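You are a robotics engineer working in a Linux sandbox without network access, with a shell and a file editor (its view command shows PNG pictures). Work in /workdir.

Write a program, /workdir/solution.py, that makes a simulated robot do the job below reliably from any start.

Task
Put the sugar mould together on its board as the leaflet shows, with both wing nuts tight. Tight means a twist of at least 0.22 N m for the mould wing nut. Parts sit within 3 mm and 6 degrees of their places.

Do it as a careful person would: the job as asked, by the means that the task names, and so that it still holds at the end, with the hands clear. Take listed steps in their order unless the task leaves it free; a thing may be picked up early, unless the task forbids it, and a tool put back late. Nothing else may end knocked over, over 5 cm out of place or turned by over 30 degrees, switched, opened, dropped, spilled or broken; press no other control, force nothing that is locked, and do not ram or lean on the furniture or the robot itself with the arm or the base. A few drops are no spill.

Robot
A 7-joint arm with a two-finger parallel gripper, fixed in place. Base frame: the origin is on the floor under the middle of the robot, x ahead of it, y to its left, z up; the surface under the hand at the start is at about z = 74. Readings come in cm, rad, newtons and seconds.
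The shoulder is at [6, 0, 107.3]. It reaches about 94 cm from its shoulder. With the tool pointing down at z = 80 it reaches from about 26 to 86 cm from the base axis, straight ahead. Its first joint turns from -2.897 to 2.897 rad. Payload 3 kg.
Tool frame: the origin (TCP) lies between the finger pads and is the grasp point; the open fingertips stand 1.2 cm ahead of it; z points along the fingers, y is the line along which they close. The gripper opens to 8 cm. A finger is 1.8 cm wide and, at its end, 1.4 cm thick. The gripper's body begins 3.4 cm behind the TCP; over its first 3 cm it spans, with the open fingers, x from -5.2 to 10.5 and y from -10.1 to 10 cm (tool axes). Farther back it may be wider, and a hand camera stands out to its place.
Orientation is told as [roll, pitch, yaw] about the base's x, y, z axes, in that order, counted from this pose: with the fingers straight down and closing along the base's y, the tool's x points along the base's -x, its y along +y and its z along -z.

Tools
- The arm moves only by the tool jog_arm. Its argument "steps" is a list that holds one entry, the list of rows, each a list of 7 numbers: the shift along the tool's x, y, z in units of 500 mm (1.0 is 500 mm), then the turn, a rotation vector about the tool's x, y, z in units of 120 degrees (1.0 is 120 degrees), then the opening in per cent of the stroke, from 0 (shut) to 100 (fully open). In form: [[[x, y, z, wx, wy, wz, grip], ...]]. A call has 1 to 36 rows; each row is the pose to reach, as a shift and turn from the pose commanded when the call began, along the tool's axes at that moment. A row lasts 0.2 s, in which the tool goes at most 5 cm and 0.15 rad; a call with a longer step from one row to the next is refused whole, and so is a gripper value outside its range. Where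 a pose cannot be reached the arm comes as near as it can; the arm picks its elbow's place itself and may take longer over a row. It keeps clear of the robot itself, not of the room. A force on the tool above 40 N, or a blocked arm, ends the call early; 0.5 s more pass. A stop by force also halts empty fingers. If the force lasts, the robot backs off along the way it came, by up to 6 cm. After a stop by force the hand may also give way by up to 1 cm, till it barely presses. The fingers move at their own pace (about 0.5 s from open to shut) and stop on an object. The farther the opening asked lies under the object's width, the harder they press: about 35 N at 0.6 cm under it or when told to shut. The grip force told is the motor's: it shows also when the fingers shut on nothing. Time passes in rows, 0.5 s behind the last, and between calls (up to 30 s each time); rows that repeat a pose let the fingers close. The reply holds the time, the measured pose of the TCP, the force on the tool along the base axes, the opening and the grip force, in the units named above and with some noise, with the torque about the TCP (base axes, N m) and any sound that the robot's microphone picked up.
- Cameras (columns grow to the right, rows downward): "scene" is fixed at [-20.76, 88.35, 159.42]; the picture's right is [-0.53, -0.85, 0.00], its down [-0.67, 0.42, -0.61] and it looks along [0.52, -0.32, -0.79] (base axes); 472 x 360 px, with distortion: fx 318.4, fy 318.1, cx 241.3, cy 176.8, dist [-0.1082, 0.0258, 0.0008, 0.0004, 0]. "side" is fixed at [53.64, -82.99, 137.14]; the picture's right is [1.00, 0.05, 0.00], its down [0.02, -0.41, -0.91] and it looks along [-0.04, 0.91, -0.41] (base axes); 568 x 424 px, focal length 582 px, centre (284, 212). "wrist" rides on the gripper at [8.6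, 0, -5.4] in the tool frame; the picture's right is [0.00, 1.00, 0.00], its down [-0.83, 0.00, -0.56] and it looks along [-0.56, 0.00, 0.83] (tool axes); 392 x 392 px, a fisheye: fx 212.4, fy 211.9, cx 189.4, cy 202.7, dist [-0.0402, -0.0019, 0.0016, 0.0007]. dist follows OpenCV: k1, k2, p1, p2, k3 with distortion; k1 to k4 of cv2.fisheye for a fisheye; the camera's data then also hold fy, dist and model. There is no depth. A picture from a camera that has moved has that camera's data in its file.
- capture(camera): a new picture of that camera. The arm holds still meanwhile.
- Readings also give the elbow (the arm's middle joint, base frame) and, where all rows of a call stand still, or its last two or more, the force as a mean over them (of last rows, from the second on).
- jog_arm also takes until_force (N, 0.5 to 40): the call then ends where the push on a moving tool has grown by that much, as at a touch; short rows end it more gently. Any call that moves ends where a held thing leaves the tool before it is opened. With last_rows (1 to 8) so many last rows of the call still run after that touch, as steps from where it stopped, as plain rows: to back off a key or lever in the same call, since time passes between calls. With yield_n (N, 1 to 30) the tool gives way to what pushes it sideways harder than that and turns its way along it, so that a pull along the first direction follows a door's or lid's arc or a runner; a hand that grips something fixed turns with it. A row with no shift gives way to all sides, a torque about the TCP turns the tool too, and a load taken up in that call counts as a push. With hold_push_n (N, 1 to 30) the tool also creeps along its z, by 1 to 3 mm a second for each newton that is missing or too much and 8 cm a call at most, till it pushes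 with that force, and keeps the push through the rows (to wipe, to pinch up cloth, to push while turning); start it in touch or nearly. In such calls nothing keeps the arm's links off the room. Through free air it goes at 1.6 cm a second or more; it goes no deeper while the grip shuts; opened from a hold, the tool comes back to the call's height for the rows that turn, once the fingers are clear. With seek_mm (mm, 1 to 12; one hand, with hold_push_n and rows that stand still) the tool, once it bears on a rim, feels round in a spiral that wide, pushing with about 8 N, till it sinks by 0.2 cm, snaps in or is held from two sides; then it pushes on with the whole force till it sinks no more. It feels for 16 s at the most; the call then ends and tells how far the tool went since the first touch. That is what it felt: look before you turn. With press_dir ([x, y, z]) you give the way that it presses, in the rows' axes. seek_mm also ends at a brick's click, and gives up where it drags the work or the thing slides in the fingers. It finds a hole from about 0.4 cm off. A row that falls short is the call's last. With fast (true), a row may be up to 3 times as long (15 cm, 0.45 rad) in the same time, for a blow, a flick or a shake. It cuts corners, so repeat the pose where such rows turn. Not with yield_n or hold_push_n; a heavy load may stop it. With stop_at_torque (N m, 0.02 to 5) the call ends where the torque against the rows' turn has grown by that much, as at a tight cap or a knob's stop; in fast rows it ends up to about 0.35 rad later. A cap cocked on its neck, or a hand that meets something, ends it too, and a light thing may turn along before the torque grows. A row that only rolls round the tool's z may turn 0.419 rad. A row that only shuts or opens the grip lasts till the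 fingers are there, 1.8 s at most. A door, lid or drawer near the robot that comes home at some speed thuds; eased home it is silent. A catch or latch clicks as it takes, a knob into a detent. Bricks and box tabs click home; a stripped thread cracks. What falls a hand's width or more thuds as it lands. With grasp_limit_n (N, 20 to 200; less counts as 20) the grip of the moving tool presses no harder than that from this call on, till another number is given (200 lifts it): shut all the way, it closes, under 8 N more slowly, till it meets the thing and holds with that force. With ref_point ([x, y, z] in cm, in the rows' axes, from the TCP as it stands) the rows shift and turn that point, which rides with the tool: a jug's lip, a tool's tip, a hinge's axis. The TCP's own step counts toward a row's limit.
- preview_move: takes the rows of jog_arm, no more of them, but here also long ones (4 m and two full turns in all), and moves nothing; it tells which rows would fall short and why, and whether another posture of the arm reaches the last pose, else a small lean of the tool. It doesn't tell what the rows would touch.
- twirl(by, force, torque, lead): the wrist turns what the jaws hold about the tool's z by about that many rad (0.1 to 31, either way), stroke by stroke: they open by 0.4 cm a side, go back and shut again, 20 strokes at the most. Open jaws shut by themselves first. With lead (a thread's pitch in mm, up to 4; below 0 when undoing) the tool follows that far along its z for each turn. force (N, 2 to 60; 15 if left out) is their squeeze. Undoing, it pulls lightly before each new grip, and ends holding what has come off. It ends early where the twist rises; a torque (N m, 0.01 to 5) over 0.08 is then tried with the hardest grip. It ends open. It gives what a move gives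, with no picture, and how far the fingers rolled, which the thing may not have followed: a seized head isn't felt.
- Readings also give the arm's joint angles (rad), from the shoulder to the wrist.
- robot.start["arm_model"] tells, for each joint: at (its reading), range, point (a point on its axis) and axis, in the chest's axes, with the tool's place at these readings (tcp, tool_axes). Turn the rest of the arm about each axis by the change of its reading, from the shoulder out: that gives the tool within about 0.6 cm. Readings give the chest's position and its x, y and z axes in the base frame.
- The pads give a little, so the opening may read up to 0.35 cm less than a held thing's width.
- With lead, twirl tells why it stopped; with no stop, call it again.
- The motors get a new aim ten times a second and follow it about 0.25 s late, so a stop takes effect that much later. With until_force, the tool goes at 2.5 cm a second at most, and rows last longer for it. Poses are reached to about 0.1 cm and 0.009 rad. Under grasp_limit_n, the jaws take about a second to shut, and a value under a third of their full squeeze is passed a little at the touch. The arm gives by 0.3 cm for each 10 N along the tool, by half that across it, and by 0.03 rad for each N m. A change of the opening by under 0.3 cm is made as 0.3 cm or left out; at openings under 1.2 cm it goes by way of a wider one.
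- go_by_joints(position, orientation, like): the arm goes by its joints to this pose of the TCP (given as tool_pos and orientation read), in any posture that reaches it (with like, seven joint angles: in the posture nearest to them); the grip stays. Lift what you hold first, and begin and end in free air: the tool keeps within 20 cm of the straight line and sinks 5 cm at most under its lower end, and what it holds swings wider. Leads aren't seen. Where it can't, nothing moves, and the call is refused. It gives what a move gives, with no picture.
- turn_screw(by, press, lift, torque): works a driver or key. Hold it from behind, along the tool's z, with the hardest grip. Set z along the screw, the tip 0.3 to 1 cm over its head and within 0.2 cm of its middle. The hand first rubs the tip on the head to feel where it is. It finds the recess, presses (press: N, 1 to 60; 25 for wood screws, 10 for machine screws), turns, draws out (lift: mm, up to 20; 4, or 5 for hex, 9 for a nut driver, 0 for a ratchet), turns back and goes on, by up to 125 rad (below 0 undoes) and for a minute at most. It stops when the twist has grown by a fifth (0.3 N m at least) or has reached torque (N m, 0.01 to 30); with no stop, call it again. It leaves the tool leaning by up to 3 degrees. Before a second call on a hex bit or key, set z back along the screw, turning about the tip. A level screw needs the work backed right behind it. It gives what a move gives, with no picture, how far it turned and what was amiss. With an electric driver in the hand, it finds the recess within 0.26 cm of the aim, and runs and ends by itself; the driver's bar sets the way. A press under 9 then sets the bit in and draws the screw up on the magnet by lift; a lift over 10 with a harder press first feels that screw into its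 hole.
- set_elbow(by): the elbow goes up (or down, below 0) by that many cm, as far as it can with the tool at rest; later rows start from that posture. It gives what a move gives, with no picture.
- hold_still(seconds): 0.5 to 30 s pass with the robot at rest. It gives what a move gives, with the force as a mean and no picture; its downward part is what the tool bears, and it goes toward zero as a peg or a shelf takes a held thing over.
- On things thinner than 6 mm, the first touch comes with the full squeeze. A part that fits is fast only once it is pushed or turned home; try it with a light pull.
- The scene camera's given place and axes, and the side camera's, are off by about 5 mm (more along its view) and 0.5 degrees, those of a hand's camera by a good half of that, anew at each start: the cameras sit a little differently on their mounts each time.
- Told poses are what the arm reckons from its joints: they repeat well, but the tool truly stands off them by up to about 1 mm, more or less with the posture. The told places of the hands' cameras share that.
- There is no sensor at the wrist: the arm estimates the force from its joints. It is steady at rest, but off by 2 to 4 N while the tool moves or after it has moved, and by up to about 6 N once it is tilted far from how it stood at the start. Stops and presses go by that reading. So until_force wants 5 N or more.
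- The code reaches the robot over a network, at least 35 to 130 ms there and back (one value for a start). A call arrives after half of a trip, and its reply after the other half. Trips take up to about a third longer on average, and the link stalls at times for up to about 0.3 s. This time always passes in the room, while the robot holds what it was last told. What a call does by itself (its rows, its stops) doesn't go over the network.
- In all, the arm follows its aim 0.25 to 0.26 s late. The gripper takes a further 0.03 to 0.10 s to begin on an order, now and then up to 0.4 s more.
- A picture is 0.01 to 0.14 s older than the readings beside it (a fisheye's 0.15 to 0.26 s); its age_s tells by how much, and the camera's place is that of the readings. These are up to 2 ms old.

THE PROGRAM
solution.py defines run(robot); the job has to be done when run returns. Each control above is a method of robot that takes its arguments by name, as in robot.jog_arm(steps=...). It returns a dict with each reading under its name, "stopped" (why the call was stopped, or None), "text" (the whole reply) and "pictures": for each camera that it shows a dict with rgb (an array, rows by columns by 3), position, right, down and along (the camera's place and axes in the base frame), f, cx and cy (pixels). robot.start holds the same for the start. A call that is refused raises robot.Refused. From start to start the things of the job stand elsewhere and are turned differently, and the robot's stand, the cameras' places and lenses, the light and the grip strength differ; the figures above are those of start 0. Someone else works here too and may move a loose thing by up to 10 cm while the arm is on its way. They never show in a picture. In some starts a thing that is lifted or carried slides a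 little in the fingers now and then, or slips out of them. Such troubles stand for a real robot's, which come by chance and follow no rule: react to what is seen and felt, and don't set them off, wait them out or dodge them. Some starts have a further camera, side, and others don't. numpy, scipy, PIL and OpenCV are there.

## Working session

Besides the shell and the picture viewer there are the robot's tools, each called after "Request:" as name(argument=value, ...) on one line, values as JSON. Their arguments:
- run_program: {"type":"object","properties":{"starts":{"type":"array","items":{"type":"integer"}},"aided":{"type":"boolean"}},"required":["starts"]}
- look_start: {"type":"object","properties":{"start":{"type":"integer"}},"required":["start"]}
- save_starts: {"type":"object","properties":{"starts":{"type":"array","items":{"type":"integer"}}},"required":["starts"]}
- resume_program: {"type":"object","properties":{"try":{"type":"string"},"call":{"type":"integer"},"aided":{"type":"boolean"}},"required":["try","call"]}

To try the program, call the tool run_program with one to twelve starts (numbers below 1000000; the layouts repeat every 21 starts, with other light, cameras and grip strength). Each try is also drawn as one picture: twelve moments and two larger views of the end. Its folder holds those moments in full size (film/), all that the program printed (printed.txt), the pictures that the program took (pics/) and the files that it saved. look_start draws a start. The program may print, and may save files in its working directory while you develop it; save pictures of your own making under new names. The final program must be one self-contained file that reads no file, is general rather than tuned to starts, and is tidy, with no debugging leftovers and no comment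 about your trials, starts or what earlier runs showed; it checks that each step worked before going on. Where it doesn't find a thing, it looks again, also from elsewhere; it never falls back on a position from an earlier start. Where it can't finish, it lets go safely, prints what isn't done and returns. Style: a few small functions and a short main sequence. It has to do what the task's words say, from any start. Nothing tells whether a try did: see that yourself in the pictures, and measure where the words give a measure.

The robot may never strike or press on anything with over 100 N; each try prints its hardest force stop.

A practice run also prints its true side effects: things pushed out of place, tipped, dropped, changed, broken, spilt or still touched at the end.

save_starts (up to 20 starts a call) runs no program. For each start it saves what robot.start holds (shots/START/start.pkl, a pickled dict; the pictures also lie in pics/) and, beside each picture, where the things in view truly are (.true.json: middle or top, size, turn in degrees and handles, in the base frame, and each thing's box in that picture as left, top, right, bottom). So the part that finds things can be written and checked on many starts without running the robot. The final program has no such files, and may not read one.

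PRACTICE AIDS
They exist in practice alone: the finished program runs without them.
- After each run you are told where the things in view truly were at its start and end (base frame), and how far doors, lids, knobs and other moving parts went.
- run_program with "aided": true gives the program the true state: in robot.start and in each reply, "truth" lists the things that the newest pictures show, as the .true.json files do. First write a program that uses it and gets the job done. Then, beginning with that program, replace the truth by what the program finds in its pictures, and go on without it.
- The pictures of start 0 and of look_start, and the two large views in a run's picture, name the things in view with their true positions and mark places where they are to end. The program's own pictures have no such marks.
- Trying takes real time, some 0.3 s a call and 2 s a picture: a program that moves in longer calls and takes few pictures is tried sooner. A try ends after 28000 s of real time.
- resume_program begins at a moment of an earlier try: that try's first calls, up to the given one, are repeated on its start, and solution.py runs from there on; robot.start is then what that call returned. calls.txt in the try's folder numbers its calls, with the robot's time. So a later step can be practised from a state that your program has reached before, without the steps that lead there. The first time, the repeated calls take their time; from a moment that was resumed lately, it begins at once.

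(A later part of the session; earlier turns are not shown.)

Request:
run_program(starts=[42,43,44,45,49,50,51,55])

```text
start 42: the program ran to its end; ended at 1031 s after 762 calls; force stops 2, the hardest at 40 N; side effects: none; picture: runs/017_start42/film.png
truly, at the start (base frame, cm): side rail middle [20.7, 67.2, 75.6], turned 42.0 degrees; end block middle [69.8, 49.8, 75.4], turned 30.0 degrees; long comb middle [5.1, 80.8, 75.4], turned -140.0 degrees; red clamp bar middle [21.5, 60.5, 75.0], turned -46.0 degrees; side rail middle [18.0, 71.8, 75.6], turned 45.0 degrees; end block middle [71.8, 7.6, 75.4], turned -29.0 degrees; long comb middle [15.4, 76.3, 75.8], turned 43.0 degrees; red clamp bar middle [29.0, 40.5, 75.0], turned 44.0 degrees; cross slat middle [53.5, 26.0, 75.8], turned -45.0 degrees; cross slat middle [56.4, 23.1, 75.8], turned -45.0 degrees; cross slat middle [59.2, 20.3, 75.8], turned -45.0 degrees; cross slat middle [62.0, 17.5, 75.8], turned -45.0 degrees; cross slat middle [64.8, 14.6, 75.8], turned -45.0 degrees; yellow locking peg middle [52.4, 31.5, 74.7], turned -159.0 degrees; yellow locking peg middle [62.5, 43.0, 74.7], turned 118.0 degrees; yellow locking peg middle [81.5, 34.1, 74.7], turned 105.0 degrees
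truly, at the end (base frame, cm): side rail middle [47.6, 57.6, 77.6], turned 135.0 degrees; end block middle [51.6, 42.5, 77.8], turned 135.0 degrees; long comb middle [40.3, 50.3, 77.8], turned 135.0 degrees; red clamp bar middle [32.6, 61.4, 79.4], turned -45.0 degrees; side rail middle [36.5, 46.3, 77.6], turned -45.0 degrees; end block middle [32.5, 61.4, 77.8], turned -45.0 degrees; long comb middle [43.8, 53.6, 77.8], turned 135.0 degrees; red clamp bar middle [51.6, 42.5, 79.4], turned -45.0 degrees; cross slat middle [48.0, 46.0, 77.8], turned -45.0 degrees; cross slat middle [36.1, 57.9, 77.8], turned -45.0 degrees; cross slat middle [45.0, 49.0, 77.8], turned -45.0 degrees; cross slat middle [42.0, 51.9, 77.8], turned -45.0 degrees; cross slat middle [39.0, 54.9, 77.8], turned -45.0 degrees; yellow locking peg middle [52.1, 53.1, 77.9], turned 75.0 degrees; yellow locking peg middle [43.1, 62.0, 77.9], turned 147.0 degrees; yellow locking peg middle [40.9, 41.9, 77.9], turned -180.0 degrees

start 43: the program ran to its end; ended at 773 s after 521 calls; force stops 0; side effects: none; picture: runs/017_start43/film.png
truly, at the start (base frame, cm): side rail middle [10.8, 64.5, 75.6], turned 47.0 degrees; end block middle [74.3, 51.3, 75.4], turned -120.0 degrees; long comb middle [0.0, 76.3, 75.8], turned 30.0 degrees; red clamp bar middle [11.5, 45.3, 75.0], turned 39.0 degrees; side rail middle [8.1, 68.8, 75.6], turned 44.0 degrees; end block middle [55.5, 33.9, 75.4], turned -45.0 degrees; long comb middle [2.0, 72.8, 75.8], turned 30.0 degrees; red clamp bar middle [26.5, 28.6, 75.0], turned -143.0 degrees; cross slat middle [42.9, 22.4, 75.8], turned -45.0 degrees; cross slat middle [66.5, 7.3, 75.4], turned 164.0 degrees; cross slat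 middle [48.6, 16.8, 75.8], turned -45.0 degrees; cross slat middle [51.4, 13.9, 75.8], turned -45.0 degrees; cross slat middle [43.2, 29.2, 75.4], turned -34.0 degrees; yellow locking peg middle [43.7, 6.7, 74.7], turned 48.0 degrees; yellow locking peg middle [63.6, 48.5, 74.7], turned 133.0 degrees; yellow locking peg middle [77.7, 16.2, 74.7], turned -14.0 degrees
truly, at the end (base frame, cm): side rail middle [37.0, 54.1, 77.6], turned 135.0 degrees; end block middle [41.0, 39.0, 77.8], turned 135.0 degrees; long comb middle [33.2, 50.2, 77.8], turned 135.0 degrees; red clamp bar middle [22.1, 58.0, 79.4], turned 135.0 degrees; side rail middle [25.8, 42.9, 77.6], turned -45.0 degrees; end block middle [21.9, 58.0, 77.8], turned -45.0 degrees; long comb middle [29.7, 46.8, 77.8], turned -45.0 degrees; red clamp bar middle [41.0, 38.9, 79.4], turned -45.0 degrees; cross slat middle [34.4, 45.5, 77.8], turned -45.0 degrees; cross slat middle [25.5, 54.5, 77.8], turned -45.0 degrees; cross slat middle [31.4, 48.5, 77.8], turned 135.0 degrees; cross slat middle [28.5, 51.5, 77.8], turned 135.0 degrees; cross slat middle [37.4, 42.6, 77.8], turned -45.0 degrees; yellow locking peg middle [32.6, 58.6, 77.9], turned 112.0 degrees; yellow locking peg middle [21.4, 47.3, 77.9], turned 88.0 degrees; yellow locking peg middle [41.5, 49.6, 77.9], turned 76.0 degrees

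start 44: the program ran to its end; ended at 932 s after 648 calls; force stops 0; side effects: none; picture: runs/017_start44/film.png
truly, at the start (base frame, cm): side rail middle [56.9, 33.8, 75.6], turned -3.0 degrees; end block middle [53.8, -8.6, 75.4], turned -91.0 degrees; long comb middle [48.6, 52.1, 75.8], turned 3.0 degrees; red clamp bar middle [35.7, 25.3, 75.0], turned -12.0 degrees; side rail middle [47.2, 41.6, 75.6], turned -6.0 degrees; end block middle [63.5, -16.8, 75.4], turned -89.0 degrees; long comb middle [46.6, 64.1, 75.4], turned -2.0 degrees; red clamp bar middle [37.6, -0.4, 75.0], turned -1.0 degrees; cross slat middle [41.3, -14.8, 75.8], turned -85.0 degrees; cross slat middle [30.7, -8.2, 75.4], turned -176.0 degrees; cross slat middle [42.0, -22.8, 75.8], turned -85.0 degrees; cross slat middle [42.3, -26.8, 75.8], turned -85.0 degrees; cross slat middle [82.5, -31.7, 75.4], turned -159.0 degrees; yellow locking peg middle [68.2, -0.7, 74.7], turned -174.0 degrees; yellow locking peg middle [42.0, -42.8, 74.7], turned 80.0 degrees; yellow locking peg middle [33.2, -34.8, 74.7], turned 14.0 degrees
truly, at the end (base frame, cm): side rail middle [59.4, 11.9, 77.6], turned 90.0 degrees; end block middle [51.4, -1.5, 77.8], turned 90.0 degrees; long comb middle [53.7, 11.8, 77.8], turned -90.0 degrees; red clamp bar middle [51.5, 25.5, 79.4], turned -90.0 degrees; side rail middle [43.5, 12.0, 77.6], turned -90.0 degrees; end block middle [51.4, 25.3, 77.8], turned -90.0 degrees; long comb middle [49.0, 12.0, 77.8], turned -90.0 degrees; red clamp bar middle [51.5, -1.5, 79.4], turned 90.0 degrees; cross slat middle [51.4, 11.9, 77.8], turned 90.0 degrees; cross slat middle [51.4, 3.5, 77.8], turned -90.0 degrees; cross slat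 middle [51.4, 16.1, 77.8], turned 90.0 degrees; cross slat middle [51.4, 20.3, 77.8], turned 90.0 degrees; cross slat middle [51.4, 7.7, 77.8], turned 90.0 degrees; yellow locking peg middle [43.6, 5.7, 77.9], turned -59.0 degrees; yellow locking peg middle [43.5, 18.3, 77.9], turned -76.0 degrees; yellow locking peg middle [59.4, 18.3, 77.9], turned -104.0 degrees

start 45: the program ran to its end; ended at 940 s after 688 calls; force stops 0; side effects: none; picture: runs/017_start45/film.png
truly, at the start (base frame, cm): side rail middle [22.3, 63.7, 75.6], turned -137.0 degrees; end block middle [62.4, 35.6, 75.4], turned -39.0 degrees; long comb middle [5.0, 76.6, 75.8], turned 63.0 degrees; red clamp bar middle [15.1, 41.8, 75.0], turned 46.0 degrees; side rail middle [16.0, 69.7, 75.6], turned 47.0 degrees; end block middle [77.5, 34.5, 75.4], turned -137.0 degrees; long comb middle [8.6, 74.8, 75.8], turned 63.0 degrees; red clamp bar middle [29.0, 24.4, 75.0], turned 46.0 degrees; cross slat middle [65.5, -3.4, 75.4], turned -129.0 degrees; cross slat middle [49.3, 16.1, 75.8], turned -45.0 degrees; cross slat middle [61.6, 27.4, 75.4], turned -43.0 degrees; cross slat middle [54.9, 10.4, 75.8], turned -45.0 degrees; cross slat middle [68.5, 8.2, 75.4], turned -137.0 degrees; yellow locking peg middle [72.5, 14.0, 74.7], turned 134.0 degrees; yellow locking peg middle [70.3, 28.4, 74.7], turned -155.0 degrees; yellow locking peg middle [50.0, 26.3, 74.7], turned -88.0 degrees
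truly, at the end (base frame, cm): side rail middle [29.4, 39.3, 77.6], turned -45.0 degrees; end block middle [25.5, 54.3, 77.8], turned -45.0 degrees; long comb middle [36.7, 46.5, 77.8], turned -45.0 degrees; red clamp bar middle [25.4, 54.4, 79.4], turned -45.0 degrees; side rail middle [40.6, 50.5, 77.6], turned 135.0 degrees; end block middle [44.5, 35.4, 77.8], turned 135.0 degrees; long comb middle [33.2, 43.2, 77.8], turned -45.0 degrees; red clamp bar middle [44.5, 35.3, 79.4], turned 135.0 degrees; cross slat middle [35.0, 44.8, 77.8], turned -45.0 degrees; cross slat middle [40.9, 38.9, 77.8], turned -45.0 degrees; cross slat middle [29.0, 50.8, 77.8], turned -45.0 degrees; cross slat middle [37.9, 41.9, 77.8], turned -45.0 degrees; cross slat middle [32.0, 47.8, 77.8], turned 135.0 degrees; yellow locking peg middle [45.0, 46.0, 77.9], turned 105.0 degrees; yellow locking peg middle [36.1, 54.9, 77.9], turned -177.0 degrees; yellow locking peg middle [24.9, 43.7, 77.9], turned 77.0 degrees

start 49: the program ran to its end; ended at 822 s after 546 calls; force stops 0; side effects: none; picture: runs/017_start49/film.png
truly, at the start (base frame, cm): side rail middle [52.4, 48.0, 75.6], turned -5.0 degrees; end block middle [70.5, -0.4, 75.4], turned -7.0 degrees; long comb middle [57.4, 66.1, 75.4], turned -177.0 degrees; red clamp bar middle [34.9, 32.9, 75.0], turned -14.0 degrees; side rail middle [55.0, 71.2, 75.6], turned -3.0 degrees; end block middle [69.6, -24.4, 75.4], turned 116.0 degrees; long comb middle [51.4, 55.4, 75.4], turned -178.0 degrees; red clamp bar middle [34.2, 11.3, 75.0], turned -4.0 degrees; cross slat middle [41.0, -3.3, 75.8], turned -92.0 degrees; cross slat middle [40.8, -7.3, 75.8], turned -92.0 degrees; cross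 slat middle [47.4, 1.8, 75.4], turned 84.0 degrees; cross slat middle [47.1, -30.2, 75.4], turned -176.0 degrees; cross slat middle [40.5, -19.3, 75.8], turned -92.0 degrees; yellow locking peg middle [56.8, -25.7, 74.7], turned 59.0 degrees; yellow locking peg middle [63.0, -10.7, 74.7], turned 92.0 degrees; yellow locking peg middle [74.0, -15.6, 74.7], turned 47.0 degrees
truly, at the end (base frame, cm): side rail middle [59.3, 21.9, 77.6], turned 91.0 degrees; end block middle [51.3, 35.2, 77.8], turned -90.0 degrees; long comb middle [53.9, 21.9, 77.8], turned 91.0 degrees; red clamp bar middle [51.2, 35.4, 79.4], turned -89.0 degrees; side rail middle [43.5, 21.8, 77.6], turned -90.0 degrees; end block middle [51.6, 8.4, 77.8], turned 90.0 degrees; long comb middle [49.1, 21.8, 77.8], turned 91.0 degrees; red clamp bar middle [51.5, 8.4, 79.4], turned 90.0 degrees; cross slat middle [51.5, 17.6, 77.8], turned 90.0 degrees; cross slat middle [51.4, 21.8, 77.8], turned 90.0 degrees; cross slat middle [51.5, 13.4, 77.8], turned -90.0 degrees; cross slat middle [51.3, 30.2, 77.8], turned -90.0 degrees; cross slat middle [51.4, 26.0, 77.8], turned 90.0 degrees; yellow locking peg middle [59.2, 28.2, 77.9], turned -151.0 degrees; yellow locking peg middle [59.3, 15.6, 77.9], turned -119.0 degrees; yellow locking peg middle [43.4, 28.1, 77.9], turned -60.0 degrees

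start 50: the program ran to its end; ended at 1175 s after 811 calls; force stops 0; side effects: none; picture: runs/017_start50/film.png
truly, at the start (base frame, cm): side rail middle [7.9, 61.6, 75.6], turned 44.0 degrees; end block middle [49.7, 30.9, 75.4], turned 87.0 degrees; long comb middle [-2.8, 70.2, 75.8], turned 48.0 degrees; red clamp bar middle [7.0, 40.8, 75.0], turned 48.0 degrees; side rail middle [4.4, 64.6, 75.6], turned 45.0 degrees; end block middle [68.7, 30.0, 75.4], turned 154.0 degrees; long comb middle [-0.1, 81.9, 75.4], turned 52.0 degrees; red clamp bar middle [24.9, 24.4, 75.0], turned 39.0 degrees; cross slat middle [39.4, 18.9, 75.8], turned -45.0 degrees; cross slat middle [42.2, 16.1, 75.8], turned -45.0 degrees; cross slat middle [39.3, 4.1, 75.4], turned 45.0 degrees; cross slat middle [62.2, 0.2, 75.4], turned -22.0 degrees; cross slat middle [50.7, 7.6, 75.8], turned -45.0 degrees; yellow locking peg middle [58.8, 8.2, 74.7], turned -140.0 degrees; yellow locking peg middle [50.8, 48.6, 74.7], turned 109.0 degrees; yellow locking peg middle [70.5, 17.6, 74.7], turned 90.0 degrees
truly, at the end (base frame, cm): side rail middle [22.4, 39.3, 77.6], turned -45.0 degrees; end block middle [37.4, 35.5, 77.8], turned 135.0 degrees; long comb middle [26.2, 43.2, 77.8], turned 135.0 degrees; red clamp bar middle [18.5, 54.5, 79.4], turned -45.0 degrees; side rail middle [33.5, 50.5, 77.6], turned 135.0 degrees; end block middle [18.4, 54.4, 77.8], turned -45.0 degrees; long comb middle [29.6, 46.6, 77.8], turned -45.0 degrees; red clamp bar middle [37.5, 35.4, 79.4], turned 135.0 degrees; cross slat middle [30.9, 42.0, 77.8], turned -45.0 degrees; cross slat middle [28.0, 44.9, 77.8], turned -45.0 degrees; cross slat middle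 [33.9, 39.0, 77.8], turned 135.0 degrees; cross slat middle [22.0, 50.8, 77.8], turned -45.0 degrees; cross slat middle [25.0, 47.8, 77.8], turned -45.0 degrees; yellow locking peg middle [26.8, 34.9, 77.9], turned 165.0 degrees; yellow locking peg middle [50.8, 48.6, 74.7], turned 109.0 degrees; yellow locking peg middle [18.0, 43.8, 77.9], turned -76.0 degrees

start 51: the program ran to its end; ended at 866 s after 633 calls; force stops 0; side effects: none; picture: runs/017_start51/film.png
truly, at the start (base frame, cm): side rail middle [16.0, 54.7, 75.6], turned 41.0 degrees; end block middle [56.4, 27.3, 75.4], turned -58.0 degrees; long comb middle [4.0, 63.4, 75.8], turned 44.0 degrees; red clamp bar middle [15.7, 32.9, 75.0], turned 40.0 degrees; side rail middle [12.2, 58.7, 75.6], turned 43.0 degrees; end block middle [71.0, 28.6, 75.4], turned 135.0 degrees; long comb middle [5.2, 75.7, 75.4], turned 30.0 degrees; red clamp bar middle [32.6, 19.0, 75.0], turned 45.0 degrees; cross slat middle [47.9, -4.5, 75.4], turned -131.0 degrees; cross slat middle [81.8, 8.9, 75.4], turned -144.0 degrees; cross slat middle [51.9, 8.1, 75.8], turned -46.0 degrees; cross slat middle [54.7, 5.2, 75.8], turned -46.0 degrees; cross slat middle [58.1, -7.6, 75.4], turned -129.0 degrees; yellow locking peg middle [71.9, 1.3, 74.7], turned 22.0 degrees; yellow locking peg middle [70.4, 40.7, 74.7], turned -52.0 degrees; yellow locking peg middle [65.3, -2.6, 74.7], turned -108.0 degrees
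truly, at the end (base frame, cm): side rail middle [29.4, 32.2, 77.6], turned -45.0 degrees; end block middle [25.5, 47.3, 77.8], turned -45.0 degrees; long comb middle [33.3, 36.1, 77.8], turned -45.0 degrees; red clamp bar middle [25.5, 47.4, 79.4], turned -45.0 degrees; side rail middle [40.6, 43.4, 77.6], turned 135.0 degrees; end block middle [44.4, 28.3, 77.8], turned 135.0 degrees; long comb middle [36.6, 39.5, 77.8], turned -45.0 degrees; red clamp bar middle [44.4, 28.4, 79.4], turned -45.0 degrees; cross slat middle [34.9, 37.8, 77.8], turned -45.0 degrees; cross slat middle [32.0, 40.8, 77.8], turned 135.0 degrees; cross slat middle [40.9, 31.9, 77.8], turned -45.0 degrees; cross slat middle [37.9, 34.8, 77.8], turned -45.0 degrees; cross slat middle [29.0, 43.8, 77.8], turned -45.0 degrees; yellow locking peg middle [36.2, 47.8, 77.9], turned -16.0 degrees; yellow locking peg middle [33.8, 27.8, 77.9], turned -91.0 degrees; yellow locking peg middle [45.1, 38.9, 77.9], turned 78.0 degrees

start 55: the program ran to its end; ended at 927 s after 662 calls; force stops 2, the hardest at 40 N; side effects: none; picture: runs/017_start55/film.png
truly, at the start (base frame, cm): side rail middle [23.7, 64.6, 75.6], turned -142.0 degrees; end block middle [78.3, 33.9, 75.4], turned 125.0 degrees; long comb middle [3.9, 70.4, 75.8], turned 45.0 degrees; red clamp bar middle [24.2, 32.9, 75.0], turned 59.0 degrees; side rail middle [13.9, 64.8, 75.6], turned 42.0 degrees; end block middle [77.8, 15.2, 75.4], turned 0.0 degrees; long comb middle [-4.8, 74.2, 75.4], turned 24.0 degrees; red clamp bar middle [42.8, 22.4, 75.0], turned -45.0 degrees; cross slat middle [46.5, 18.9, 75.8], turned -45.0 degrees; cross slat middle [49.3, 16.1, 75.8], turned -45.0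 degrees; cross slat middle [52.1, 13.2, 75.8], turned -45.0 degrees; cross slat middle [54.9, 10.4, 75.8], turned -45.0 degrees; cross slat middle [67.4, -1.4, 75.4], turned 55.0 degrees; yellow locking peg middle [43.7, 7.0, 74.7], turned 47.0 degrees; yellow locking peg middle [49.2, 57.6, 74.7], turned 176.0 degrees; yellow locking peg middle [60.7, 35.7, 74.7], turned 13.0 degrees
truly, at the end (base frame, cm): side rail middle [29.3, 39.3, 77.6], turned -45.0 degrees; end block middle [44.4, 35.3, 77.8], turned 135.0 degrees; long comb middle [33.3, 43.0, 77.8], turned -45.0 degrees; red clamp bar middle [44.4, 35.3, 79.4], turned -45.0 degrees; side rail middle [40.6, 50.5, 77.6], turned 135.0 degrees; end block middle [25.5, 54.3, 77.8], turned -45.0 degrees; long comb middle [36.7, 46.5, 77.8], turned -45.0 degrees; red clamp bar middle [25.4, 54.4, 79.4], turned 135.0 degrees; cross slat middle [40.9, 38.9, 77.8], turned -45.0 degrees; cross slat middle [37.9, 41.9, 77.8], turned -45.0 degrees; cross slat middle [35.0, 44.8, 77.8], turned -45.0 degrees; cross slat middle [32.0, 47.8, 77.8], turned 135.0 degrees; cross slat middle [29.0, 50.8, 77.8], turned -45.0 degrees; yellow locking peg middle [33.8, 34.9, 77.9], turned 28.0 degrees; yellow locking peg middle [24.9, 43.8, 77.9], turned 120.0 degrees; yellow locking peg middle [45.0, 46.0, 77.9], turned 74.0 degrees
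```

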